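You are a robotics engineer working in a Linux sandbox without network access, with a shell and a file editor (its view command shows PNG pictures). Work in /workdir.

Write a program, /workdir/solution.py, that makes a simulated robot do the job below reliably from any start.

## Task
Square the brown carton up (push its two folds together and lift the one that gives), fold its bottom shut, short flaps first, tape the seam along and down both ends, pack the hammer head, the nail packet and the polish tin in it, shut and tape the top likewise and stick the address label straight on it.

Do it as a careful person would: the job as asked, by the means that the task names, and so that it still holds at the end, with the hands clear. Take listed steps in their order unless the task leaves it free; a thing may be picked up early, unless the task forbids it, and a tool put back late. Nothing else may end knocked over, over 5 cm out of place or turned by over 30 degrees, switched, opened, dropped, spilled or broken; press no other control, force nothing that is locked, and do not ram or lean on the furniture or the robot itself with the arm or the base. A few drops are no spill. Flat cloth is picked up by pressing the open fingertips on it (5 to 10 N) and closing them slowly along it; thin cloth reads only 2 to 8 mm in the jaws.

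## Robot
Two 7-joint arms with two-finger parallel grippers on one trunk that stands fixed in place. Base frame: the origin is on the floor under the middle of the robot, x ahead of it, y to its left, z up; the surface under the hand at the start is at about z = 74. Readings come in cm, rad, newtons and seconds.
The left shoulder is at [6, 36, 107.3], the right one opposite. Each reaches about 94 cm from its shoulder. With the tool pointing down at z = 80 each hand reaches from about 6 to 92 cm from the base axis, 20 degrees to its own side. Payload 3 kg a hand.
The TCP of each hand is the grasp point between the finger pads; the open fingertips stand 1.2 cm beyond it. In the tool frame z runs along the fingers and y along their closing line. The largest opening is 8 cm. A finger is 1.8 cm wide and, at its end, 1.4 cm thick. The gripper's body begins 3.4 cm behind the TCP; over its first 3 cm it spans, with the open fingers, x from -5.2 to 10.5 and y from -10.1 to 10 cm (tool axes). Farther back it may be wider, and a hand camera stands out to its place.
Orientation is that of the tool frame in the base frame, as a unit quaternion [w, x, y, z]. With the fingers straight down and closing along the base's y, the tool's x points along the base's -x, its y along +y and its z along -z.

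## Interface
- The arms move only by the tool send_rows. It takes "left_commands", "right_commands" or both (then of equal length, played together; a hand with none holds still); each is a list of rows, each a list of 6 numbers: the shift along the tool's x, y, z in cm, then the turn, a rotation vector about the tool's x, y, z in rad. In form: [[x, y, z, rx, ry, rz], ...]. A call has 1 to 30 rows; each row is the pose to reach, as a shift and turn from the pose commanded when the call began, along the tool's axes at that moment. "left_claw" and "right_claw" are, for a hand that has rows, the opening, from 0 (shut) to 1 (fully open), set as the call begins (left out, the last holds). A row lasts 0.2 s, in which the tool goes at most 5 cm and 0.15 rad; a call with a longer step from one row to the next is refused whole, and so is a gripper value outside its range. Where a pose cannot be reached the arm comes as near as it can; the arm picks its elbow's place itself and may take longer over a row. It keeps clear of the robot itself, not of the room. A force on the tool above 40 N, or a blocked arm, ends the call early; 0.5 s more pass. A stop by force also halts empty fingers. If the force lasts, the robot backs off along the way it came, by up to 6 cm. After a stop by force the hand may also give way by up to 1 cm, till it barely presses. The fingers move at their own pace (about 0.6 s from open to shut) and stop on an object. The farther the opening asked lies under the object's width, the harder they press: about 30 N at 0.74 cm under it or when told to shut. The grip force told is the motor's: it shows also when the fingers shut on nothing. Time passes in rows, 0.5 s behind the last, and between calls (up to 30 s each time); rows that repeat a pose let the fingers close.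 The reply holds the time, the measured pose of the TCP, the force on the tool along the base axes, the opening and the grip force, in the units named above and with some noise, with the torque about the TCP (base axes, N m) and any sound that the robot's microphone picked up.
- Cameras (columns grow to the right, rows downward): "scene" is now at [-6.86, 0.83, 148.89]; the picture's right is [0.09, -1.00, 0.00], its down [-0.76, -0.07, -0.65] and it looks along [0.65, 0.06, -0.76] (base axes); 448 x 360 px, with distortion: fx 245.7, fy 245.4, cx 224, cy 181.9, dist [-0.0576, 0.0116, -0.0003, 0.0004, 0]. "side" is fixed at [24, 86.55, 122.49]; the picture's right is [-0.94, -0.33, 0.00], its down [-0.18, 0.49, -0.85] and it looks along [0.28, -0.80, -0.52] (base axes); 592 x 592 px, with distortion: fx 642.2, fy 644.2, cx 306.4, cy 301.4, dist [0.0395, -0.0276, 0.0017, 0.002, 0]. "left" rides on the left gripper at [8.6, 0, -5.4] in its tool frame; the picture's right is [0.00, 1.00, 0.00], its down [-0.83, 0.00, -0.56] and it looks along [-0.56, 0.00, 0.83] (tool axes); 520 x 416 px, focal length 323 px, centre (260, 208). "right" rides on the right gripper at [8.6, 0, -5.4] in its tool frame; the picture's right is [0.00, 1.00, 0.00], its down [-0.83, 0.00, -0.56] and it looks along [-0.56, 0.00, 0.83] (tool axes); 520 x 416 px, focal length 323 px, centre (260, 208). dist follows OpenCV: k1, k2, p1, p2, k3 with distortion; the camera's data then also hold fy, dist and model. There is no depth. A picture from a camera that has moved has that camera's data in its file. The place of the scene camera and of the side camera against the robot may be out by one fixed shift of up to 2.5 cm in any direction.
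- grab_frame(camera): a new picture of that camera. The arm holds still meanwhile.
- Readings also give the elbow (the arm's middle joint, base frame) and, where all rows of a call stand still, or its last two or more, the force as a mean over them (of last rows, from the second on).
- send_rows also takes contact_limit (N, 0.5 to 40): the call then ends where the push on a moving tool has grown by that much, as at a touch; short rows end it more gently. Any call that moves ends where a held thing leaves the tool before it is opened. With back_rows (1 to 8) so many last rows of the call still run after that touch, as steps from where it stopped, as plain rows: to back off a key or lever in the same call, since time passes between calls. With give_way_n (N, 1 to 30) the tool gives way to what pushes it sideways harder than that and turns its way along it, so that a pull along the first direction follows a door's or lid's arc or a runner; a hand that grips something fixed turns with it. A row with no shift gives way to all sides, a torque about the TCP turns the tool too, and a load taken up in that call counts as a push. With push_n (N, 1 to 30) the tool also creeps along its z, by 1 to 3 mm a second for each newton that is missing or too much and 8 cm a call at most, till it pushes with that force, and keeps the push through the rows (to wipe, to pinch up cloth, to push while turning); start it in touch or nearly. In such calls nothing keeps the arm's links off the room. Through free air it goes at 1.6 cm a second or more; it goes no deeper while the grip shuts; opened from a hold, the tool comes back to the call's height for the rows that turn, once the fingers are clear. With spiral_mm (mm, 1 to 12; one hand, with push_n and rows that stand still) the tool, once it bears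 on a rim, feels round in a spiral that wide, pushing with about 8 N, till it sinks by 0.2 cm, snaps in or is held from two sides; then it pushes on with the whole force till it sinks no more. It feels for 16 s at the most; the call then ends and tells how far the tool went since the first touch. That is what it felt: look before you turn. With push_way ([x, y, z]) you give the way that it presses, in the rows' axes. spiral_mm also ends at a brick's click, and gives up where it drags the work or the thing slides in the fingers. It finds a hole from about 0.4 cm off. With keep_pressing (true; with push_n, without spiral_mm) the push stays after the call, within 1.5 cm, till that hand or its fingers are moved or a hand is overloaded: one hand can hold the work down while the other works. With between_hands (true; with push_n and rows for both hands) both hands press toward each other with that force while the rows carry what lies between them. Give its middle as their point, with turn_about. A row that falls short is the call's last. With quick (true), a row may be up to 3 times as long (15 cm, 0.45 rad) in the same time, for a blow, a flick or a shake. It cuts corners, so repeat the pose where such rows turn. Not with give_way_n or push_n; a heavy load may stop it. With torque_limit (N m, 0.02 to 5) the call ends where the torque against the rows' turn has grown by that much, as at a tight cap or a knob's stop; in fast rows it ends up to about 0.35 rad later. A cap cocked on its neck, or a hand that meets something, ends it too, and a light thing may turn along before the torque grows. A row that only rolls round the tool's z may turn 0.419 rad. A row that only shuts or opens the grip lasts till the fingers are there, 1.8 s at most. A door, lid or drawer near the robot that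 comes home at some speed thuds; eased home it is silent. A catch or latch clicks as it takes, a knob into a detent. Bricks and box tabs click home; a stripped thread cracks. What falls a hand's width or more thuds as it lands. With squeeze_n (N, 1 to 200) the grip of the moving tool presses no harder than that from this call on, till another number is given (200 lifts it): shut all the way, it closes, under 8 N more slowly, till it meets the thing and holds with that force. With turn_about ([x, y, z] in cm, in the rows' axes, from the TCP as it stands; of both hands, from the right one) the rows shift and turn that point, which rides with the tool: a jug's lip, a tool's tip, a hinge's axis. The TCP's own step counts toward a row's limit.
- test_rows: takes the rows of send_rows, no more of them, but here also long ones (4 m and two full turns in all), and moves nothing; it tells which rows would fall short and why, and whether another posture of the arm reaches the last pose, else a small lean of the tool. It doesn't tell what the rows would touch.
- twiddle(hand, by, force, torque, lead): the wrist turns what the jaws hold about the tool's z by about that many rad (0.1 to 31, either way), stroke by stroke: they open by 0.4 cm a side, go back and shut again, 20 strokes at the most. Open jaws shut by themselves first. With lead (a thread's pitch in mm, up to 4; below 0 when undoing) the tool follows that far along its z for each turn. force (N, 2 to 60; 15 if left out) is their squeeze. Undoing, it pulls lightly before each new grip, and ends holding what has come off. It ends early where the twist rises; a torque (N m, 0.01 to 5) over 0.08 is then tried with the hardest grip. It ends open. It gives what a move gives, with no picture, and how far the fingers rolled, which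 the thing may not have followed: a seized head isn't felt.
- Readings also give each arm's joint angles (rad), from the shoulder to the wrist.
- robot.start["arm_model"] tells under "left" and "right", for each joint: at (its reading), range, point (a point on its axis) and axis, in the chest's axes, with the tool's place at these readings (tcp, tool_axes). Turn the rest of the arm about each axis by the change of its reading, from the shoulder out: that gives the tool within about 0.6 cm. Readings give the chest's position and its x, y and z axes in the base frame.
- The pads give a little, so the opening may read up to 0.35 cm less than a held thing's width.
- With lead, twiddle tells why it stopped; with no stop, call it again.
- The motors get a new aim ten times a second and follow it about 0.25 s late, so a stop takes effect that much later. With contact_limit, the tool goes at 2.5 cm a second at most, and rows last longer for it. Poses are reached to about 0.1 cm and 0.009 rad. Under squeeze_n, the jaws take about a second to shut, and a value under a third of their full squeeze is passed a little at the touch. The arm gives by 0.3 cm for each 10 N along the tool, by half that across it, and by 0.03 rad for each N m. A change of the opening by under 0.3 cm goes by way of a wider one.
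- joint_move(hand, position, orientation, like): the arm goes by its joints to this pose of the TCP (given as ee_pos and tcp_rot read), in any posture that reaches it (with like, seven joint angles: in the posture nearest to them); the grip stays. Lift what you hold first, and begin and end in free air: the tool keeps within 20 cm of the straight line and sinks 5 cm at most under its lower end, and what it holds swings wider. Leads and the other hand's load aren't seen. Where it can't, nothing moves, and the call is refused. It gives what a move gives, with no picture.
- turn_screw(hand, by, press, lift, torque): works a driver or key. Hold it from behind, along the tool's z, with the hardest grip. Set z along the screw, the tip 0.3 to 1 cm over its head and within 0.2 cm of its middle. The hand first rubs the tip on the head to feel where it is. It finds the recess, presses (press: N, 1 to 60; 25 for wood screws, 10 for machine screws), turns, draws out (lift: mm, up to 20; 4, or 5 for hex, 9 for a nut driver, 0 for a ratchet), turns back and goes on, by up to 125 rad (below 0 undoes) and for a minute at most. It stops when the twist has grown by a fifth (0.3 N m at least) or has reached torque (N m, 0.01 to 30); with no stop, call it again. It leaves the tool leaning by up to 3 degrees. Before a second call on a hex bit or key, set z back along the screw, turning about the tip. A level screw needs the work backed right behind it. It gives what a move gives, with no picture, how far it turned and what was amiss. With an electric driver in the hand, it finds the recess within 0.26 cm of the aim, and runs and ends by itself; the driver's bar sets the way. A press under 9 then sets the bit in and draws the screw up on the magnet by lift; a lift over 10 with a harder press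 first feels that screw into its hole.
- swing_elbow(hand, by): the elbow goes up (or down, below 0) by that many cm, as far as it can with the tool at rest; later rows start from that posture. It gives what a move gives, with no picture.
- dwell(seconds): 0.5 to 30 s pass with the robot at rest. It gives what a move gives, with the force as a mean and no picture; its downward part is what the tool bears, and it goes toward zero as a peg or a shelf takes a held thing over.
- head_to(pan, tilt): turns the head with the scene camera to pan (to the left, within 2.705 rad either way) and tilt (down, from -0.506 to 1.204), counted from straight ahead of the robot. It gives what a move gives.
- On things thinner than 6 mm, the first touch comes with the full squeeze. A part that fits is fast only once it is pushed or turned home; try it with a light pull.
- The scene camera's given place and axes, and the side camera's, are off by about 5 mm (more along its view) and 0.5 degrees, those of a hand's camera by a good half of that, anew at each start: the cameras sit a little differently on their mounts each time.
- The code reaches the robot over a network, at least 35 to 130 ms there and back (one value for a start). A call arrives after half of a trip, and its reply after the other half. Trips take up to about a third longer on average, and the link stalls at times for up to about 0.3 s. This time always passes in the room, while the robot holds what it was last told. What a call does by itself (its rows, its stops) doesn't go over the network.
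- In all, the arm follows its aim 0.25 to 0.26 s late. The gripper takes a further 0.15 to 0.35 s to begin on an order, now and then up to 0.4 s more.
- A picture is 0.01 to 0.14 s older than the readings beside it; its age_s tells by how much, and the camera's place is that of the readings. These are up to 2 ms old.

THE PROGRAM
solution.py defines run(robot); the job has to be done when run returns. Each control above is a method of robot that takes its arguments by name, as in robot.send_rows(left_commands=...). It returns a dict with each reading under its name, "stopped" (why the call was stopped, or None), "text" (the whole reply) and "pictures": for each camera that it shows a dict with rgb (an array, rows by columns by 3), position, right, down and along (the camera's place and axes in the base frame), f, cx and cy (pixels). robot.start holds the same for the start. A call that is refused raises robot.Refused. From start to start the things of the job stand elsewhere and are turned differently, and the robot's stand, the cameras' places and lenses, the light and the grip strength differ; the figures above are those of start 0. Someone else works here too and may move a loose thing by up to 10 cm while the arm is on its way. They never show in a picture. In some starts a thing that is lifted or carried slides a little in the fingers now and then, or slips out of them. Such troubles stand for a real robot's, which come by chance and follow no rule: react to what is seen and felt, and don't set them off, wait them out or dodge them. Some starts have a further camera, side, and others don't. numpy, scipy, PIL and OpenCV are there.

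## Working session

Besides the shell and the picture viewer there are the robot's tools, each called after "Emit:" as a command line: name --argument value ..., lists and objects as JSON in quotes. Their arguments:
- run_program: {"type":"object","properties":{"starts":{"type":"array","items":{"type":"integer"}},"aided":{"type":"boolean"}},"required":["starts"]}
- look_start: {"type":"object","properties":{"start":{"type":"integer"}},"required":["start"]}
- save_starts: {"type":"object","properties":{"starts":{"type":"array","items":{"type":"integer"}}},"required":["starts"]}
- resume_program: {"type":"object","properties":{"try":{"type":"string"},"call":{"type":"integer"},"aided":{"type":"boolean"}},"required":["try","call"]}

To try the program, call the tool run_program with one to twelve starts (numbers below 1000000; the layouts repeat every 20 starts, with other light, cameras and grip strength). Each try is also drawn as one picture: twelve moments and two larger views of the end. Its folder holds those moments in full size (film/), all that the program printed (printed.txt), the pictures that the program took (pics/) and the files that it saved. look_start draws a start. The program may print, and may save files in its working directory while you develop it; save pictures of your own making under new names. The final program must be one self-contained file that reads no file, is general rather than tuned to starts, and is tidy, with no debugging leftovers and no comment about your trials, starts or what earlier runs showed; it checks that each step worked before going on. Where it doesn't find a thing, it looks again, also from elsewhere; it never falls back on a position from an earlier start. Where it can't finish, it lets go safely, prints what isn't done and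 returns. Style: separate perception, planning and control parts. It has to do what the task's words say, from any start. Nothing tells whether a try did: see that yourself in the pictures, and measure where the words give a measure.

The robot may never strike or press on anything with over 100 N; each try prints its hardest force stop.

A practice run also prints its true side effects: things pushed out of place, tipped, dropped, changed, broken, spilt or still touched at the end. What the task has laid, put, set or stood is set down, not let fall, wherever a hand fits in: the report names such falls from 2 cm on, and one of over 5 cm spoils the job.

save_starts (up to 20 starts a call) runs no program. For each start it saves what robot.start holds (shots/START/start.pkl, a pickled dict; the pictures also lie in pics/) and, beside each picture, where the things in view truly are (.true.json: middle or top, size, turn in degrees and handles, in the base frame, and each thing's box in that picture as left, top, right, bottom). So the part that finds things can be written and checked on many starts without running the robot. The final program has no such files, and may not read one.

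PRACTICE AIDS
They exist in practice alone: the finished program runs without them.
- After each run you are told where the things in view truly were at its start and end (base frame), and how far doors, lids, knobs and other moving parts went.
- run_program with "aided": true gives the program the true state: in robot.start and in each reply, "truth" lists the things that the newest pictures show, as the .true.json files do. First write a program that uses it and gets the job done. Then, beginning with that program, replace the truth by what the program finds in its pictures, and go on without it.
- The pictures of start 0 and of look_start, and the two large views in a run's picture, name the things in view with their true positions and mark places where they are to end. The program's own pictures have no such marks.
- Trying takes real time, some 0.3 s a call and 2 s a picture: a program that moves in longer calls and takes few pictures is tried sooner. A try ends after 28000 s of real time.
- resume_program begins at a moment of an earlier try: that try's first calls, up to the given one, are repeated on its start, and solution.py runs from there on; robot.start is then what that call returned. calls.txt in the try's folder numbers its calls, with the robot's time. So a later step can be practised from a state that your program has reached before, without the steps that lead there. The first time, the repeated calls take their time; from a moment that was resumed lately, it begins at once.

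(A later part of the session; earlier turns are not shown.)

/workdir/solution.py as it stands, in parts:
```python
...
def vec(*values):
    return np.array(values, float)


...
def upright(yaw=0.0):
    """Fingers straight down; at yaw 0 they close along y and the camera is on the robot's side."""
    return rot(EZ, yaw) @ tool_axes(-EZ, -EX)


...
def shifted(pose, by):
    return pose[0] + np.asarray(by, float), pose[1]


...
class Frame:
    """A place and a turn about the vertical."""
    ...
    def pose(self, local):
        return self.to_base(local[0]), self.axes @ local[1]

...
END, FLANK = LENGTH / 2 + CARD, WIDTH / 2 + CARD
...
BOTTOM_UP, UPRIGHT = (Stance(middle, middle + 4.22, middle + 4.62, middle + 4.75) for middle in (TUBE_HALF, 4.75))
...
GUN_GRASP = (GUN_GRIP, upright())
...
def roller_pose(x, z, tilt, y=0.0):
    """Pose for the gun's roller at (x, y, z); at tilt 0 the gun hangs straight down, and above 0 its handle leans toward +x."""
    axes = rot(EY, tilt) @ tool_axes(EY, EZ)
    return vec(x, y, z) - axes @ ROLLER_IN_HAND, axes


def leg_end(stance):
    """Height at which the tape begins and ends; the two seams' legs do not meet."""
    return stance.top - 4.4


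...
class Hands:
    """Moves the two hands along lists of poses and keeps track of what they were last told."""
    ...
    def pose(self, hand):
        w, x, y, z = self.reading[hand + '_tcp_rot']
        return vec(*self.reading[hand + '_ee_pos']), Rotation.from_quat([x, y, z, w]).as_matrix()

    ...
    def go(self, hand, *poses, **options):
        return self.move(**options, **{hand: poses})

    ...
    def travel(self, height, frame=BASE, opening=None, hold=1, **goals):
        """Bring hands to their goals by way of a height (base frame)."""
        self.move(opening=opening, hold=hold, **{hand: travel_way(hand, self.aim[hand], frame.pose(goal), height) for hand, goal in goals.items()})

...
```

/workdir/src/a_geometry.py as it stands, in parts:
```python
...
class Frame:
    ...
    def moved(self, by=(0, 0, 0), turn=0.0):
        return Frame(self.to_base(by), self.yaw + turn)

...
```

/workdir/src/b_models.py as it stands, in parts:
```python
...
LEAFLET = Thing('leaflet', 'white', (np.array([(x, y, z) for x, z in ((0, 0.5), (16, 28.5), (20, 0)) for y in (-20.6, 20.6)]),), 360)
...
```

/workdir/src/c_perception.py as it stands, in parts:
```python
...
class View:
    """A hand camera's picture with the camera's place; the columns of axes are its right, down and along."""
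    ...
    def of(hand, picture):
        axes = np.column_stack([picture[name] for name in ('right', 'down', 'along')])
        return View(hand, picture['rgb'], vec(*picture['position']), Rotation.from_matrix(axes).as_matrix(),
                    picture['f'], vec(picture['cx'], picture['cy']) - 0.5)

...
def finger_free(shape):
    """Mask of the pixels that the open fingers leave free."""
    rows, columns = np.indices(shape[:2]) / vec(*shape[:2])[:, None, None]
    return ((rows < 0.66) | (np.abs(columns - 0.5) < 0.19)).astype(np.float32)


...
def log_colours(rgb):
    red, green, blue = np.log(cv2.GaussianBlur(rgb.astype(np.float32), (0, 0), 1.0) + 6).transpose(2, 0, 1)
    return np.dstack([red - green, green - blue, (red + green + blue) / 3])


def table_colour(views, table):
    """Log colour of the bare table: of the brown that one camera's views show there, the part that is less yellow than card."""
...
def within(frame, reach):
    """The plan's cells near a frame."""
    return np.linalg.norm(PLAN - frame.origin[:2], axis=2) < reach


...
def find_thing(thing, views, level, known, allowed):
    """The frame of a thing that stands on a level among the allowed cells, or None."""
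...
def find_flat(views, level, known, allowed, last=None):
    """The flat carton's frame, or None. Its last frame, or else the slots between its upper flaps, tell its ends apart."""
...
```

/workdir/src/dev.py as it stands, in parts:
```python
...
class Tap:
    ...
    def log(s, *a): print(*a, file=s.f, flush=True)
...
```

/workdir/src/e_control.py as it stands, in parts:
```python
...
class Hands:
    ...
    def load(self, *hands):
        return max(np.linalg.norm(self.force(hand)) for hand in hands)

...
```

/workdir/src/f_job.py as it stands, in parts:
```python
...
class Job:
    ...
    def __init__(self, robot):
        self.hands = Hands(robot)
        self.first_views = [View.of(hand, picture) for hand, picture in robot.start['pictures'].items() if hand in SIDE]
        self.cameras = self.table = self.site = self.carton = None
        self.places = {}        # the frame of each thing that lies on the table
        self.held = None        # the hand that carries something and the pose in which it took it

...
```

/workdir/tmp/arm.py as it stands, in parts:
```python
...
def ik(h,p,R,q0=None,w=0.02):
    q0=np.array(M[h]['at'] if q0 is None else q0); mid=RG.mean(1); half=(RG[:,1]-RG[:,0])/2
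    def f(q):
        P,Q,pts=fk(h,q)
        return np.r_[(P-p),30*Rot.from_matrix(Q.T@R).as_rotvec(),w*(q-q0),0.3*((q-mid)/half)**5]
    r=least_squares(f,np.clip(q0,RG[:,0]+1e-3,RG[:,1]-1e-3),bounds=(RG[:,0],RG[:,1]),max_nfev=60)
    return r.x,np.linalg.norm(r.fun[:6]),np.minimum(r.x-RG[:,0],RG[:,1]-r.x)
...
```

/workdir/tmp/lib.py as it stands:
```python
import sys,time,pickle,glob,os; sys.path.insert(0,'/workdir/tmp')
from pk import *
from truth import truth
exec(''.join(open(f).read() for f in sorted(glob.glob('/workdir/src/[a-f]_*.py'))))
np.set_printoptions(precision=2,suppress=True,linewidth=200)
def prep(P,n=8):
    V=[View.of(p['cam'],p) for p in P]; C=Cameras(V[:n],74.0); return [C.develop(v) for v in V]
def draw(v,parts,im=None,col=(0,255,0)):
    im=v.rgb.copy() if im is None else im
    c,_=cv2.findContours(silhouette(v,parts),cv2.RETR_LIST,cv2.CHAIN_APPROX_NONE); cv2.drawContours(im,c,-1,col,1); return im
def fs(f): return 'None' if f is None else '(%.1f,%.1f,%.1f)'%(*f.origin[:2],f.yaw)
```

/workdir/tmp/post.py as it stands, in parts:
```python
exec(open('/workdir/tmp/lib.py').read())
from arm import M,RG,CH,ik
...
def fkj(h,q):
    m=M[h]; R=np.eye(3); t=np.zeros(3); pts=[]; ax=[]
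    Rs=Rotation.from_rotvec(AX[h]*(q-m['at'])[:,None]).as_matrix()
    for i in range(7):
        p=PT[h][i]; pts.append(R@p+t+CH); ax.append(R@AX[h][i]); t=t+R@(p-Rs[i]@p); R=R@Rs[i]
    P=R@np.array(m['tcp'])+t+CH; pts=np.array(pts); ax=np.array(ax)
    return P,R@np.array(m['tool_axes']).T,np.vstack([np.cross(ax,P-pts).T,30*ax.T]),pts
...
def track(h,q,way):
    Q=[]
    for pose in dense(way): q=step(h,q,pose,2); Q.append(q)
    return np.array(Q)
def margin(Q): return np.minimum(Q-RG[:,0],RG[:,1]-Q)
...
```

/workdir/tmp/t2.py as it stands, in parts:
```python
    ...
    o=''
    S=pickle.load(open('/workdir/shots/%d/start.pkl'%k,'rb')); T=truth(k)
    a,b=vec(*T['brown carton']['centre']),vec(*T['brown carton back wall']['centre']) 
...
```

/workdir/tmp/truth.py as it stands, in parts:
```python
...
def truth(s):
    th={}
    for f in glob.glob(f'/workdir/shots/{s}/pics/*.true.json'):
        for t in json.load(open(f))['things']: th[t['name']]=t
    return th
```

```bash
cd /workdir && cat tmp/truth.py tmp/lay.py; python tmp/lay.py; ls tmp
```

```text
import pickle,json,glob
def truth(s):
    th={}
    for f in glob.glob(f'/workdir/shots/{s}/pics/*.true.json'):
        for t in json.load(open(f))['things']: th[t['name']]=t
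    return th
import sys; sys.path.insert(0,'/workdir/tmp')
from truth import truth
import numpy as np
for s in range(20):
    t=truth(s); g=t.get('red tape gun'); d=np.array(g['centre'][:2])-[57.4,-16.6] if g else np.zeros(2)
    o='%2d d(%5.1f,%5.1f)'%(s,*d)
    for n in ('brown carton','hammer head','nail packet','polish tin','label feeder'):
        if n in t:
            c=np.array(t[n]['centre'][:2])-d
            if n=='brown carton':
                a=np.radians(t[n]['yaw']); c=c+7*np.array([np.cos(a),np.sin(a)])
            o+=' %s(%4.1f,%5.1f,%4d)'%(n.split()[0][0].upper(),*c,t[n]['yaw'])
        else: o+=' '*19
    print(o)
 0 d(  0.0,  0.0) B(51.0, 12.0, -90) H(41.1, 45.2,-103) N(50.7, 35.5, -49) P(45.3,-30.5, -61) L(65.1, 43.0, -90)
 1 d( -5.0,  0.0) B(56.0, 13.6,-109) H(42.8, 51.4,  45) N(44.7, 41.4,  92) P(48.8,-34.0, -21) L(65.1, 43.0, -90)
 2 d(  5.0, -5.0) B(47.4, 11.1, -85) H(38.3, 42.7, -65) N(47.8, 45.8,-106) P(50.4,-34.0,  10) L(60.8, 43.2, -93)
 3 d(  0.0,-10.0) B(57.6, 12.8, -58) H(56.1, 47.5,  76) N(43.3, 39.8, -48) P(42.1,-39.7,-179) L(66.5, 44.3, -90)
 4 d( -5.0,  0.0) B(49.8,  8.9, -60) H(51.4, 55.5, 118) N(49.0, 38.1,-124) P(64.6,-31.9,  51) L(65.7, 38.9,-106)
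 5 d(  5.0,  5.0) B(51.0, 12.0, -90) H(68.4, 30.5,-160) N(51.1, 44.8, 142) P(50.4,-35.3, -51) L(65.1, 43.0, -90)
 6 d(-10.0,  5.0) B(50.1, 10.6, -63) H(52.8, 50.1, 115) N(54.6, 35.7, -75) P(44.3,-37.4,  46) L(67.4, 45.0, -79)
 7 d( -5.0,-10.0) B(46.4,  4.8,-115) H(50.6, 49.5,   4) N(46.5, 35.5,-142) P(44.0,-31.7,  47) L(65.7, 35.2,-110)
 8 d(  5.0,  0.0)                    H(47.2, 46.8,-155) N(42.7, 34.7,  12) P(57.5,-35.2,-135) L(62.9, 44.7, -59)
 9 d(  0.0,  0.0) B(51.0, 12.0, -90) H(37.1, 41.7,-105) N(50.7, 42.7, 149) P(36.3,-18.7, 102) L(65.1, 43.0, -90)
10 d( 15.0, -5.0) B(49.4,  9.8, -67) H(40.9, 33.2,-169) N(49.5, 45.1, 154) P(45.2,-35.2, -24)                   
11 d( -5.0,-10.0)                    H(42.8, 40.5,-101) N(49.6, 51.5,  58) P(53.7,-33.9, -70) L(65.1, 43.0, -90)
12 d(-10.0, -5.0) B(50.7,  9.4, -68) H(39.8, 42.6, -22) N(50.5, 43.9, -82) P(52.2,-34.0,-160) L(61.3, 37.2, -87)
13 d(-10.0,-10.0) B(50.8, 11.1,-115) H(40.0, 37.4,  92) N(43.5, 53.0,-155) P(36.4,-11.0,-164) L(60.2, 41.2, -84)
14 d(  0.0,  0.0) B(52.9, 11.4, -71) H(34.3, 25.9, -97) N(40.7, 38.7, -44) P(39.0,-38.5, 136) L(57.0, 40.6,-107)
15 d(-10.0,-10.0) B(56.5,  9.3,-144) H(44.8, 35.1, -94) N(47.5, 48.0,-172) P(59.3,-33.0,-146) L(61.3, 45.8,-107)
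16 d( -5.0,-10.0)                    H(41.5, 41.6,-180) N(51.3, 54.0, -56) P(36.4,-17.2,  16) L(68.8, 43.9,-100)
17 d(-10.0, -5.0) B(47.0,  6.6, -78) H(48.9, 39.8,  63) N(57.8, 35.4,  73) P(54.8,-33.1,-171) L(74.0, 41.9, -96)
18 d(  0.0,  0.0) B(49.8, 11.5, -56) H(53.1, 47.6,-130) N(48.8, 36.8, -11) P(49.3,-33.3, -55)                   
19 d(-10.0,-10.0) B(51.0, 12.0, -90) H(47.8, 49.3, -84) N(38.9, 35.2, -84) P(44.0,-36.2,  94) L(65.1, 43.0, -90)
arm.py
c1.py
cal.py
crop.py
k1.py
k2.py
k3.py
k4.py
k5.py
lay.py
lib.py
m.png
m2.png
m3.png
mont.py
pk.py
post.py
pp.py
r1.py
r2.py
t1.py
t2.py
t3.py
truth.py
```

```bash
cd /workdir && cat > dev/g1.py <<'E'

import pickle
np.set_printoptions(precision=2,suppress=True,linewidth=200)
def run(robot):
    H=Hands(robot); L=[]; f=open('log.txt','w')
    def rec(tag):
        r=H.reading; L.append((tag,H.aim['right'],vec(*r['right_joint angles']),vec(*r['right_elbow'])))
        print(tag,L[-1][2],L[-1][3].round(),[l[:120] for l in r['text'].split('\n') if 'short' in l or 'joints' in l][:2],file=f,flush=True); pickle.dump(L,open('q.pkl','wb'))
    H.travel(105,left=(vec(44,54,109),upright()))
    for site,gun,sw,st in (((45,11),(57.5,-16.7),0,BOTTOM_UP),((45,11),(57.5,-16.7),-25,BOTTOM_UP),((38,0),(48,-26),-25,UPRIGHT),((58,10),(68,-16),-25,UPRIGHT)):
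        K=Frame(vec(*site,76),-25); g=Frame(vec(*gun,74),10).pose(GUN_GRASP); up=shifted(g,(0,0,12+st.top))
        top,low=st.top,leg_end(st); x=END+1.2
        way=[K.pose(roller_pose(*k)) for k in [(x+3,top+3,25,-12),(x+3,top+1,25),(x,low,25),(x,top-.6,25),(x,top-.6,-5),(END,top+1,-5),(5,top+1,-5),(-3,top+1,-20),(-END,top+1,-35),(-x,top,-75),(-x,low,-75),(-x,low,-38),(-x-3,top+3,-35),(-6,top+3,-35,-14)]]
        x_,y_,z_,w_=Rotation.from_matrix(up[1]).as_quat().tolist()
        H.reading=robot.joint_move(hand='right',position=up[0].tolist(),orientation=[w_,x_,y_,z_],like=list(H.EASY_JOINTS)); H.aim['right']=H.pose('right'); rec('start %s %s'%(site,sw))
        for k,p in enumerate(way+[up]):
            try: H.go('right',p,step=1.0 if 1<k<12 else 4,swing=0.06 if 1<k<12 else 0.12)
            except Trouble as t: print(t,file=f)
            rec(k)
            if k==0 and sw: H.reading=robot.swing_elbow(hand='right',by=sw); rec('swing')
E
cat src/[a-e]_*.py dev/g1.py > solution.py
```

```text
(no output)
```

Emit:
run_program --starts '[0]' --aided true

```text
start 0: the program ran to its end; ended at 142 s after 68 calls; force stops 0; side effects: none; picture: runs/044_start0/film.png
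truly, at the start (base frame, cm): brown carton middle [51.0, 19.0, 74.2], turned -90.0 degrees; hammer head middle [41.1, 45.2, 75.5], turned -103.0 degrees; brown carton inside top [47.0, 19.0, 81.3], turned -90.0 degrees; nail packet middle [50.7, 35.5, 75.4], turned -49.0 degrees; polish tin middle [45.3, -30.5, 75.6], turned -61.0 degrees; address label middle [61.3, 43.0, 81.5], turned -90.0 degrees; brown carton back top flap middle [59.1, 5.0, 75.1], turned to 0.0 degrees (shut 90.0, open 0.0); brown carton back wall middle [51.0, 5.0, 75.1], turned to 178.0 degrees (shut 90.0, open 0.0); red tape gun middle [57.4, -16.6, 76.9], turned 10.0 degrees; brown carton back bottom flap middle [42.9, 5.0, 75.1], turned to 0.0 degrees (shut 90.0, open 0.0); brown carton front top flap middle [59.1, 19.0, 74.2], turned to 0.0 degrees (shut 90.0, open 0.0); brown carton left top flap middle [58.7, 22.0, 74.8], turned to 0.0 degrees (shut 90.0, open 0.0); brown carton left wall middle [51.0, 22.0, 74.8], turned to 2.0 degrees (shut 90.0, open 0.0); brown carton left bottom flap middle [43.3, 22.0, 74.8], turned to 0.0 degrees (shut 90.0, open 0.0); brown carton front bottom flap middle [42.9, 19.0, 74.2], turned to 0.0 degrees (shut 90.0, open 0.0); label feeder middle [65.1, 43.0, 77.7], turned -90.0 degrees
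truly, at the end (base frame, cm): brown carton middle [51.0, 19.0, 74.2], turned -90.0 degrees; hammer head middle [41.1, 45.2, 75.5], turned -103.0 degrees; brown carton inside top [47.0, 19.0, 81.3], turned -90.0 degrees; nail packet middle [50.7, 35.5, 75.4], turned -49.0 degrees; polish tin middle [45.3, -30.5, 75.6], turned -61.0 degrees; address label middle [61.3, 43.0, 81.5], turned -90.0 degrees; red tape gun middle [57.4, -16.6, 76.9], turned 10.0 degrees; brown carton right top flap middle [58.7, 2.0, 74.4], turned to -0.0 degrees (shut 90.0, open 0.0); brown carton back top flap middle [59.1, 5.0, 75.1], turned to 0.0 degrees (shut 90.0, open 0.0); brown carton right wall middle [51.0, 2.0, 74.4], turned to 2.0 degrees (shut 90.0, open 0.0); brown carton back wall middle [51.0, 5.0, 75.1], turned to 178.0 degrees (shut 90.0, open 0.0); label feeder middle [65.1, 43.0, 77.7], turned -90.0 degrees; brown carton back bottom flap middle [42.9, 5.0, 75.1], turned to 0.0 degrees (shut 90.0, open 0.0); leaflet middle [85.9, 12.0, 87.3], turned -90.0 degrees; brown carton front top flap middle [59.1, 19.0, 74.2], turned to 0.0 degrees (shut 90.0, open 0.0)
truly, parts that move: brown carton back top flap turns from 90 (shut) to 0 (open) degrees: 0 at the start, 0 to 0 on the way, 0 at the end; brown carton back wall turns from 90 (shut) to 0 (open) degrees: 178 at the start, 178 to 178 on the way, 178 at the end; brown carton back bottom flap turns from 90 (shut) to 0 (open) degrees: 0 at the start, 0 to 0 on the way, 0 at the end; brown carton front top flap turns from 90 (shut) to 0 (open) degrees: 0 at the start, 0 to 0 on the way, 0 at the end; brown carton left top flap turns from 90 (shut) to 0 (open) degrees: 0 at the start, 0 to 0 on the way, 0 at the end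; brown carton left wall turns from 90 (shut) to 0 (open) degrees: 2 at the start, 2 to 2 on the way, 2 at the end; brown carton left bottom flap turns from 90 (shut) to 0 (open) degrees: 0 at the start, 0 to 0 on the way, 0 at the end; brown carton front bottom flap turns from 90 (shut) to 0 (open) degrees: 0 at the start, 0 to 0 on the way, 0 at the end
```

```bash
cd /workdir; cat > tmp/t4.py <<'E'
exec(open('/workdir/tmp/post.py').read())
L=pickle.load(open('runs/044_start0/q.pkl','rb')); txt=[l for l in open('runs/044_start0/log.txt') if '[' in l]
for (a,b),t in zip(zip(L,L[1:]),txt[1:]):
    if isinstance(b[0],str): print(t.rstrip()[:200]); continue
    q=track('right',a[2],[a[1],b[1]])[-1]
    print(t.rstrip()[:170],' | pred elbow',fkj('right',q)[3][3].round())
E
python tmp/t4.py
```

```text
0 [-0.45  0.1   0.67  2.26  2.02  1.08  1.1 ] [ 17. -35. 138.] ["right joints allow a turn about the tool's z of: [0.873, -4.712]"]  | pred elbow [ 17. -36. 138.]
1 [-0.28  0.44  0.75  1.94  2.07  0.79  0.97] [ 26. -36. 133.] ["right joints allow a turn about the tool's z of: [2.793, -4.712]"]  | pred elbow [ 25. -35. 134.]
2 [-0.25  0.49  0.74  2.01  2.16  0.83  0.81] [ 27. -36. 132.] ["right joints allow a turn about the tool's z of: [2.967, -4.538]"]  | pred elbow [ 27. -36. 132.]
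3 [-0.27  0.42  0.77  2.01  2.15  0.81  0.89] [ 25. -35. 134.] ["right joints allow a turn about the tool's z of: [2.793, -4.538]"]  | pred elbow [ 25. -35. 134.]
4 [-0.21  0.17  0.8   2.19  2.36  0.83  0.36] [ 18. -32. 138.] ["right joints allow a turn about the tool's z of: [3.142, -4.014]"]  | pred elbow [ 18. -33. 138.]
5 [-0.2   0.11  0.81  2.21  2.38  0.82  0.4 ] [ 16. -32. 138.] ["right joints allow a turn about the tool's z of: [3.142, -4.014]"]  | pred elbow [ 16. -32. 138.]
6 [-0.16  0.01  0.85  2.29  2.52  0.83  0.36] [ 12. -31. 139.] ["right joints allow a turn about the tool's z of: [1.571, -3.84]"]  | pred elbow [ 13. -31. 139.]
7 [-0.08 -0.19  1.01  2.42  2.85  0.8   0.02] [  5. -29. 139.] ["right joints allow a turn about the tool's z of: [2.094, -4.189]"]  | pred elbow [  5. -29. 139.]
8 [-0.26 -0.31  1.21  2.43  2.85  0.82  0.12] [  2. -27. 138.] ['right hand out of reach, approached as far as the arm can: row 2 (row 2: joint 5 at its end (1 is at the   | pred elbow [  4. -29. 139.]
9 [-0.25 -0.3   1.21  2.43  2.85  0.82  0.07] [  2. -27. 138.] ['right hand out of reach, approached as far as the arm can: row 2 (row 2: joint 5 at its end (1 is at the   | pred elbow [  1. -27. 138.]
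10 [-0.24 -0.28  1.21  2.44  2.86  0.82  0.02] [  2. -27. 138.] ['right hand out of reach, approached as far as the arm can: row 2 (row 2: joint 5 at its end (1 is at the  | pred elbow [  2. -27. 138.]
11 [-0.24 -0.28  1.22  2.44  2.85  0.82  0.01] [  2. -27. 138.] ['right hand out of reach, approached as far as the arm can: row 1 (row 1: joint 5 at its end (1 is at the  | pred elbow [  2. -27. 138.]
12 [-0.26 -0.31  1.24  2.44  2.86  0.83  0.04] [  1. -27. 138.] ['right hand out of reach, approached as far as the arm can: row 1 (row 1: joint 5 at its end (1 is at the  | pred elbow [  2. -27. 138.]
13 [-0.14 -0.36  1.13  2.5   2.85  0.84  0.05] [ -1. -28. 138.] ['right hand out of reach, approached as far as the arm can: row 1 (row 1: joint 5 at its end (1 is at the  | pred elbow [ -2. -27. 138.]
14 [-0.63 -0.16  0.94  2.22  0.15  1.02  0.05] [ 10. -31. 139.] ["right joints allow a turn about the tool's z of: [2.618, -3.665]"]  | pred elbow [ 10. -30. 139.]
start (45, 11) -25 [-0.38 -0.12  0.71  2.23  0.09  1.01  0.1 ] [ 10. -32. 139.] []
0 [-0.47  0.11  0.7   2.26  2.02  1.09  1.1 ] [ 17. -36. 138.] ["right joints allow a turn about the tool's z of: [0.873, -4.712]"]  | pred elbow [ 17. -36. 138.]
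swing [-1.08  1.42  1.76  2.24  1.24 -0.07  1.  ] [ 28. -60. 113.] []
1 [-0.68  1.6   1.77  1.92  1.15 -0.22  0.9 ] [ 36. -50. 108.] ["right joints allow a turn about the tool's z of: [2.793, -6.283]"]  | pred elbow [ 36. -50. 108.]
2 [-0.72  1.72  1.6   2.14  0.25 -0.3   1.63] [ 35. -51. 103.] ["right joints allow a turn about the tool's z of: [0.524, -6.283]"]  | pred elbow [ 35. -48.  99.]
3 [-0.71  1.64  1.65  2.15  0.31 -0.31  1.67] [ 35. -50. 106.] ["right joints allow a turn about the tool's z of: [0.873, -6.283]"]  | pred elbow [ 35. -50. 106.]
4 [-0.66  1.54  1.63  2.33  0.1  -0.54  1.44] [ 36. -49. 109.] ["right joints allow a turn about the tool's z of: [1.047, -5.76]"]  | pred elbow [ 36. -49. 109.]
5 [-0.64  1.5   1.66  2.34  0.14 -0.57  1.46] [ 36. -48. 110.] ["right joints allow a turn about the tool's z of: [0.873, -5.76]"]  | pred elbow [ 36. -48. 110.]
6 [-0.64  1.47  1.64  2.36  0.09 -0.58  1.52] [ 36. -48. 111.] ['right hand out of reach, approached as far as the arm can: row 2 (row 2: joint 6 at its end (1 is at the   | pred elbow [ 36. -48. 110.]
7 [-0.65  1.45  1.64  2.37  0.08 -0.57  1.55] [ 36. -48. 112.] ['right hand out of reach, approached as far as the arm can: row 1 (row 1: joint 6 at its end (1 is at the   | pred elbow [ 36. -48. 111.]
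8 [-0.65  1.46  1.64  2.38  0.07 -0.57  1.54] [ 36. -48. 112.] ['right hand out of reach, approached as far as the arm can: row 1 (row 1: joint 6 at its end (1 is at the   | pred elbow [ 36. -48. 111.]
9 [-0.65  1.45  1.63  2.39  0.07 -0.57  1.54] [ 36. -48. 112.] ['right hand out of reach, approached as far as the arm can: row 1 (row 1: joint 6 at its end (1 is at the   | pred elbow [ 36. -48. 112.]
10 [-0.65  1.45  1.63  2.4   0.07 -0.57  1.53] [ 36. -48. 112.] ['right hand out of reach, approached as far as the arm can: row 1 (row 1: joint 6 at its end (1 is at the  | pred elbow [ 36. -48. 112.]
11 [-0.65  1.45  1.63  2.41  0.06 -0.57  1.53] [ 36. -49. 112.] ['right hand out of reach, approached as far as the arm can: row 1 (row 1: joint 6 at its end (1 is at the  | pred elbow [ 36. -48. 112.]
12 [-0.65  1.45  1.63  2.41  0.06 -0.57  1.52] [ 36. -49. 112.] ['right hand out of reach, approached as far as the arm can: row 1 (row 1: joint 6 at its end (1 is at the  | pred elbow [ 36. -48. 112.]
13 [-0.66  1.5   1.67  2.44  0.17 -0.57  1.38] [ 36. -49. 111.] ['right hand out of reach, approached as far as the arm can: row 1 (row 1: joint 6 at its end (1 is at the  | pred elbow [ 36. -49. 112.]
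14 [-1.31  0.58  1.79  2.19 -0.63  1.18  0.62] [ 18. -49. 135.] ["right joints allow a turn about the tool's z of: [1.745, -4.538]"]  | pred elbow [ 18. -49. 134.]
start (38, 0) -25 [-0.24 -0.38  0.45  2.68  0.22  0.82 -0.14] [  3. -31. 139.] []
0 [-0.34  0.03  0.28  2.54  1.89  1.36  0.98] [ 15. -37. 139.] ["right joints allow a turn about the tool's z of: [1.047, -4.538]"]  | pred elbow [ 15. -37. 139.]
swing [-1.53  1.18  1.62  2.53  1.31  0.33  0.96] [ 15. -65. 120.] []
1 [-1.11  1.36  1.57  2.24  1.62  0.13  0.55] [ 27. -60. 114.] ["right joints allow a turn about the tool's z of: [1.396, -4.363]"]  | pred elbow [ 27. -60. 114.]
2 [-1.09  1.4   1.45  2.27  1.76  0.2   0.31] [ 28. -60. 112.] ["right joints allow a turn about the tool's z of: [2.094, -4.189]"]  | pred elbow [ 28. -60. 111.]
3 [-1.1   1.35  1.53  2.27  1.81  0.17  0.34] [ 27. -60. 114.] ["right joints allow a turn about the tool's z of: [2.443, -4.363]"]  | pred elbow [ 27. -60. 114.]
4 [-1.16  1.01  1.59  2.48  2.21  0.43 -0.32] [ 24. -57. 124.] ["right joints allow a turn about the tool's z of: [3.491, -3.84]"]  | pred elbow [ 24. -57. 124.]
5 [-1.19  0.98  1.65  2.5   2.27  0.43 -0.33] [ 23. -57. 125.] ["right joints allow a turn about the tool's z of: [3.316, -3.84]"]  | pred elbow [ 23. -57. 125.]
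6 [-1.2   0.92  1.71  2.6   2.44  0.52 -0.43] [ 23. -56. 127.] ["right joints allow a turn about the tool's z of: [3.316, -3.84]"]  | pred elbow [ 22. -56. 128.]
7 [-1.2   0.72  1.94  2.82  2.82  0.79 -0.8 ] [ 20. -50. 133.] ["right joints allow a turn about the tool's z of: [3.142, -3.316]"]  | pred elbow [ 20. -50. 133.]
8 [-1.23  0.64  2.03  2.84  2.85  0.84 -0.76] [ 18. -48. 135.] ['right hand out of reach, approached as far as the arm can: row 2 (row 2: joint 5 at its end (1 is at the   | pred elbow [ 20. -50. 134.]
9 [-1.17  0.69  1.96  2.84  2.86  0.84 -0.85] [ 20. -49. 134.] ['right hand out of reach, approached as far as the arm can: row 1 (row 1: joint 5 at its end (1 is at the   | pred elbow [ 18. -48. 135.]
10 [-1.12  0.73  1.9   2.85  2.87  0.85 -0.94] [ 22. -50. 133.] ['right hand out of reach, approached as far as the arm can: row 1 (row 1: joint 5 at its end (1 is at the  | pred elbow [ 20. -49. 134.]
11 [-1.08  0.78  1.84  2.84  2.85  0.84 -1.  ] [ 22. -50. 132.] ['right hand out of reach, approached as far as the arm can: row 1 (row 1: joint 5 at its end (1 is at the  | pred elbow [ 21. -49. 133.]
12 [-1.08  0.78  1.85  2.85  2.85  0.84 -1.  ] [ 23. -51. 131.] ['right hand out of reach, approached as far as the arm can: row 1 (row 1: joint 5 at its end (1 is at the  | pred elbow [ 23. -50. 131.]
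13 [-1.12  0.81  1.87  2.88  2.86  0.84 -1.04] [ 23. -52. 131.] ['right hand out of reach, approached as far as the arm can: row 1 (row 1: joint 5 at its end (1 is at the  | pred elbow [ 22. -51. 131.]
14 [-1.18  0.96  1.72  2.37  2.85 -0.57 -1.95] [ 23. -56. 127.] ['right hand out of reach, approached as far as the arm can: row 10 (row 10: joint 5, 6 at its end (1 is a  | pred elbow [ 27. -59. 116.]
start (58, 10) -25 [ 0.49  0.29 -0.21  1.93  0.07  0.93  0.07] [ 21. -30. 135.] []
0 [0.09 0.52 0.07 1.81 1.98 1.15 1.15] [ 29. -33. 131.] ["right joints allow a turn about the tool's z of: [0.873, -4.887]"]  | pred elbow [ 29. -33. 131.]
swing [-0.88  1.47  1.52  1.88  0.6   0.16  1.49] [ 33. -55. 110.] []
1 [-0.5   1.52  1.49  1.5   0.59  0.16  1.48] [ 38. -44. 108.] ["right joints allow a turn about the tool's z of: [0.873, -5.585]"]  | pred elbow [ 38. -44. 108.]
2 [-0.52  1.59  1.48  1.56  0.78  0.13  1.21] [ 38. -45. 106.] ["right joints allow a turn about the tool's z of: [1.047, -5.236]"]  | pred elbow [ 37. -45. 104.]
3 [-0.52  1.49  1.48  1.57  0.88  0.13  1.21] [ 38. -45. 109.] ["right joints allow a turn about the tool's z of: [1.047, -5.585]"]  | pred elbow [ 37. -45. 108.]
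4 [-0.56  1.69  1.69  1.86  0.69 -0.21  0.71] [ 37. -46. 104.] ["right joints allow a turn about the tool's z of: [2.094, -6.283]"]  | pred elbow [ 37. -46. 104.]
5 [-0.56  1.69  1.72  1.89  0.69 -0.25  0.71] [ 37. -46. 105.] ["right joints allow a turn about the tool's z of: [1.92, -6.283]"]  | pred elbow [ 37. -46. 105.]
6 [-0.56  1.72  1.66  2.07  0.28 -0.39  1.09] [ 37. -46. 103.] ["right joints allow a turn about the tool's z of: [1.047, -6.283]"]  | pred elbow [ 37. -45. 101.]
7 [-0.5   1.65  1.54  2.22 -0.05 -0.58  1.27] [ 38. -44. 105.] ['right hand out of reach, approached as far as the arm can: row 10 (row 10: joint 6 at its end (1 is at th  | pred elbow [ 37. -43. 102.]
8 [-0.5   1.58  1.49  2.23 -0.16 -0.57  1.4 ] [ 38. -44. 106.] ['right hand out of reach, approached as far as the arm can: row 2 (row 2: joint 6 at its end (1 is at the   | pred elbow [ 38. -44. 105.]
9 [-0.5   1.72  1.58  2.25  0.03 -0.57  1.07] [ 37. -44. 103.] ['right hand out of reach, approached as far as the arm can: row 2 (row 2: joint 2, 6 at its end (1 is at t  | pred elbow [ 38. -44. 106.]
10 [-0.49  1.72  1.57  2.25  0.01 -0.57  1.06] [ 37. -44. 102.] ['right hand out of reach, approached as far as the arm can: row 1 (row 1: joint 2, 6 at its end (1 is at   | pred elbow [ 37. -44. 102.]
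11 [-0.49  1.72  1.56  2.26  0.   -0.57  1.05] [ 38. -44. 102.] ['right hand out of reach, approached as far as the arm can: row 1 (row 1: joint 2, 6 at its end (1 is at   | pred elbow [ 37. -43. 102.]
12 [-0.49  1.73  1.56  2.27 -0.01 -0.57  1.05] [ 37. -43. 102.] ['right hand out of reach, approached as far as the arm can: row 1 (row 1: joint 2, 6 at its end (1 is at   | pred elbow [ 37. -43. 102.]
13 [-0.52  1.73  1.55  2.31 -0.02 -0.58  1.04] [ 37. -44. 102.] ['right hand out of reach, approached as far as the arm can: row 1 (row 1: joint 2, 6 at its end (1 is at   | pred elbow [ 37. -44. 102.]
14 [-0.74  0.63  1.19  1.89 -0.67  1.09  0.54] [ 26. -44. 131.] ["right joints allow a turn about the tool's z of: [1.745, -4.363]"]  | pred elbow [ 26. -44. 131.]
```

```bash
cd /workdir
cat > tmp/t5.py <<'E'
exec(open('/workdir/tmp/post.py').read())
def tapeway(K,st):
    top,low=st.top,leg_end(st); x=END+1.2
    return [K.pose(roller_pose(*k)) for k in [(x+3,top+3,25,-12),(x+3,top+1,25),(x,low,25),(x,top-.6,25),(x,top-.6,-5),(END,top+1,-5),(5,top+1,-5),(-3,top+1,-20),(-END,top+1,-35),(-x,top,-75),(-x,low,-75),(-x,low,-38),(-x-3,low,-38),(-x-3,top+3,-35),(-6,top+3,-35,-14)]]
for st in (BOTTOM_UP,UPRIGHT):
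  print('top',st.top)
  for x in (36,42,48,56,64):
    for y in (0,8,16):
      o='%d %2d '%(x,y)
      for yaw in (-10,0,10,20,30):
        K=Frame(vec(x,y,74),yaw); g=Frame(vec(x+10,y-27,74),10).pose(GUN_GRASP); up=shifted(g,(0,0,12+st.top))
        q0=ik('right',*up,[0,-0.3,0,2.3,0,1.05,-0.3])[0]
        m=margin(track('right',q0,[up]+tapeway(K,st))).min(0); o+='  %5.2f j%d'%(m.min(),m.argmin()+1)
      print(o,flush=True)
E
time python tmp/t5.py
```

```text
top 16.35
36  0   -0.92 j5  -0.76 j5  -0.36 j4  -0.47 j4  -0.22 j4
36  8   -0.74 j5  -0.53 j5  -0.19 j5  -0.21 j4  -0.15 j4
36 16   -0.44 j5  -0.21 j5   0.01 j5   0.05 j4   0.03 j4
42  0   -0.40 j5  -0.17 j4  -0.27 j4  -0.20 j4  -0.04 j4
42  8   -0.31 j5  -0.06 j5  -0.04 j4  -0.06 j4   0.03 j4
42 16   -0.29 j5  -0.03 j5   0.21 j4   0.14 j4   0.04 j4
48  0   -0.08 j5  -0.08 j4  -0.10 j4  -0.01 j4  -2.15 j4
48  8   -0.10 j5   0.13 j4   0.07 j4   0.09 j4  -0.84 j4
48 16   -0.13 j5   0.16 j5   0.29 j4  -0.00 j2  -2.02 j4
56  0    0.16 j4   0.10 j4  -0.00 j4  -1.27 j4  -1.35 j4
56  8    0.14 j5   0.29 j4  -0.23 j4  -2.04 j4  -56.60 j3
56 16    0.07 j5   0.04 j4  -0.86 j4  -13.35 j2  -68.19 j6
64  0   -1.91 j4  -2.02 j4  -2.16 j4  -124.47 j4  -88.73 j7
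64  8   -0.21 j4  -1.31 j4  -23.50 j4  -30.94 j1  -137.91 j4
64 16   -0.33 j6  -1.65 j4  -85.96 j1  -75.28 j3  -84.63 j1
top 9.5
36  0   -1.00 j5  -0.75 j5  -0.34 j4  -0.27 j4  -0.15 j4
36  8   -0.83 j5  -0.67 j5  -0.06 j5  -0.08 j4  -0.01 j4
36 16   -0.34 j5  -0.08 j5   0.05 j4   0.13 j4   0.16 j4
42  0   -0.29 j4  -0.18 j4  -0.14 j4  -0.06 j4   0.05 j4
42  8   -0.18 j5  -0.04 j4   0.04 j4   0.06 j4   0.12 j4
42 16   -0.22 j5   0.07 j5   0.21 j4   0.24 j4  -2.06 j4
48  0   -0.08 j4  -0.00 j4   0.02 j4   0.09 j4  -0.13 j4
48  8   -0.01 j5   0.13 j4   0.17 j4   0.19 j4  -2.05 j4
48 16   -0.07 j5   0.23 j5   0.36 j4  -0.49 j4  -1.95 j4
56  0    0.16 j4   0.19 j4  -2.10 j4  -0.77 j4  -18.73 j5
56  8    0.21 j5   0.35 j4  -0.15 j2  -1.63 j4  -32.43 j5
56 16    0.13 j5  -1.80 j4  -0.56 j4  -94.17 j1  -71.21 j7
64  0   -0.46 j2  -0.52 j4  -65.58 j3  -30.98 j4  -53.01 j4
64  8   -1.82 j4  -1.79 j4  -33.60 j5  -86.82 j7  -147.11 j7
64 16   -1.71 j4  -1.63 j4  -48.12 j5  -63.87 j4  -57.52 j3
real	0m24.246s
user	0m24.091s
sys	0m0.217s
```

```bash
cd /workdir && cat > tmp/t6.py <<'E'
exec(open('/workdir/tmp/lib.py').read())
OUT={}
for k in range(20):
    S=pickle.load(open('/workdir/shots/%d/start.pkl'%k,'rb')); T=truth(k); V=[]
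    for h,p in S['pictures'].items():
        if h=='side': continue
        v=View.of(h,p)
        if h=='scene':
            Km=np.array([[p['f'],0,p['cx']],[0,p.get('fy',p['f']),p['cy']],[0,0,1]]); v=replace(v,rgb=cv2.undistort(p['rgb'],Km,np.array(p['dist'])))
        V.append(replace(v,valid=finger_free(v.rgb.shape) if h!='scene' else np.ones(v.rgb.shape[:2],np.float32),tint=log_colours(v.rgb)-table_colour([v],74.)))
    g=T['red tape gun']; d=vec(*g['centre'][:2])-(57.4,-16.6); P={'tape gun':(g['centre'][:2],g['yaw'])}
    ok=within(Frame(vec(78+d[0],12+d[1],74)),14)
    f=find_thing(LEAFLET,V,74.,(),ok); P['leaflet']=(f.origin[:2].tolist(),f.yaw) if f else None
    for n in ('hammer head','nail packet','polish tin'): P[n]=(T[n]['centre'][:2],T[n]['yaw'])
    if 'label feeder' in T: P['label feeder']=(T['label feeder']['centre'][:2],T['label feeder']['yaw']+90)
    else: t=T['address label']; F=Frame(vec(*t['centre'][:2],74),t['yaw']+90).moved((3.75,0,0)); P['label feeder']=(F.origin[:2].tolist(),F.yaw)
    if 'brown carton' in T: t=T['brown carton']; F=Frame(vec(*t['centre'][:2],74),t['yaw']+90).moved((0,-7,0))
    else: t=T['brown carton back wall']; F=find_flat(V,74.,(),within(Frame(vec(51+d[0],12+d[1],74)),14))
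    P['brown carton']=(F.origin[:2].tolist(),F.yaw); P['d']=d; OUT[k]=P
    print(k,d,'leaflet',fs(f),f and (f.origin[:2]-d).round(1),[T['leaflet']['centre'],T['leaflet']['yaw']] if 'leaflet' in T else '',fs(F))
pickle.dump(OUT,open('tmp/layouts.pkl','wb'))
E
python tmp/t6.py
```

```text
0 [0. 0.] leaflet (76.7,11.3,0.0) [76.7 11.3]  (51.0,12.0,0.0)
1 [-5.  0.] leaflet (71.3,12.0,0.1) [76.3 12. ] [[80.9, 12.0, 87.3], -90.0] (51.0,13.6,-19.0)
2 [ 5. -5.] leaflet (80.8,15.5,-12.1) [75.8 20.5] [[89.9, 13.5, 87.3], -102.0] (52.4,6.1,5.0)
3 [  0. -10.] leaflet (76.3,1.6,4.1) [76.3 11.6]  (57.6,2.8,32.0)
4 [-5.  0.] leaflet (75.9,12.0,-5.4) [80.9 12. ]  (44.8,8.9,30.0)
5 [5. 5.] leaflet (81.5,16.6,0.7) [76.5 11.6]  (56.0,17.0,0.0)
6 [-10.   5.] leaflet (69.7,27.2,-3.0) [79.7 22.2]  (40.1,15.6,27.0)
7 [ -5. -10.] leaflet (71.9,9.7,-0.2) [76.9 19.7] [[81.4, 9.6, 87.3], -89.0] (41.4,-5.2,-25.0)
8 [5. 0.] leaflet (81.1,16.8,-4.0) [76.1 16.8]  (58.7,9.3,-88.1)
9 [0. 0.] leaflet (77.1,11.3,-0.2) [77.1 11.3]  (51.0,12.0,0.0)
10 [15. -5.] leaflet (95.0,8.2,-1.2) [80.  13.2]  (64.4,4.8,23.0)
11 [ -5. -10.] leaflet (71.2,2.2,-0.9) [76.2 12.2]  (48.8,2.3,-63.9)
12 [-10.  -5.] leaflet (65.5,-0.8,0.7) [75.5  4.2] [[75.1, -0.9, 87.3], -90.0] (40.7,4.4,22.0)
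13 [-10. -10.] leaflet (67.9,-5.2,-3.3) [77.9  4.8] [[77.1, -5.7, 87.3], -93.0] (40.8,1.1,-25.0)Traceback (most recent call last):
  File "/workdir/tmp/t6.py", line 11, in <module>
    g=T['red tape gun']; d=vec(*g['centre'][:2])-(57.4,-16.6); P={'tape gun':(g['centre'][:2],g['yaw'])}
      ~^^^^^^^^^^^^^^^^
KeyError: 'red tape gun'
```

```bash
cd /workdir && sed -i "s/g=T\['red tape gun'\];/g=T.get('red tape gun') or (lambda f:dict(centre=f.origin.tolist(),yaw=f.yaw))(find_thing(GUN,V,74.,(),within(Frame(vec(57,-17,74)),25)));/; s/for k in range(20):/for k in range(20):/" tmp/t6.py && python tmp/t6.py | tail -6; python - <<'E'
import pickle; L=pickle.load(open('/workdir/tmp/layouts.pkl','rb'))
print({k:(L[k]['tape gun'],L[k]['label feeder']) for k in (10,14,18)})
E
```

```text
14 [-5.38 -4.93] leaflet (72.2,10.7,-1.0) [77.6 15.6] [[82.1, 10.5, 87.3], -91.0] (52.9,11.4,19.0)
15 [-10. -10.] leaflet (68.0,2.2,-0.3) [78.  12.2] [[77.4, 2.3, 87.3], -91.0] (46.5,-0.7,-54.0)
16 [ -5. -10.] leaflet (73.2,2.4,-4.0) [78.2 12.4]  (44.4,11.0,-96.6)
17 [-10.  -5.] leaflet (70.1,5.8,4.5) [80.1 10.8] [[79.7, 7.0, 87.3], -85.0] (37.0,1.6,12.0)
18 [0. 0.] leaflet (76.8,10.4,0.2) [76.8 10.4] [[86.7, 10.5, 87.3], -90.0] (49.8,11.5,34.0)
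19 [-10. -10.] leaflet (66.3,1.3,-0.0) [76.3 11.3] [[75.9, 2.0, 87.3], -90.0] (41.0,2.0,0.0)
{10: (([72.4, -21.6], 10.0), ([83.74086518847434, 39.26158677654047], 4.0)), 14: (([52.020629787620564, -21.53351832864186], np.float64(16.08245517067786)), ([57.0, 40.6], -17.0)), 18: (([57.4, -16.6], 10.0), ([70.94759526419165, 45.075], 30.0))}
```

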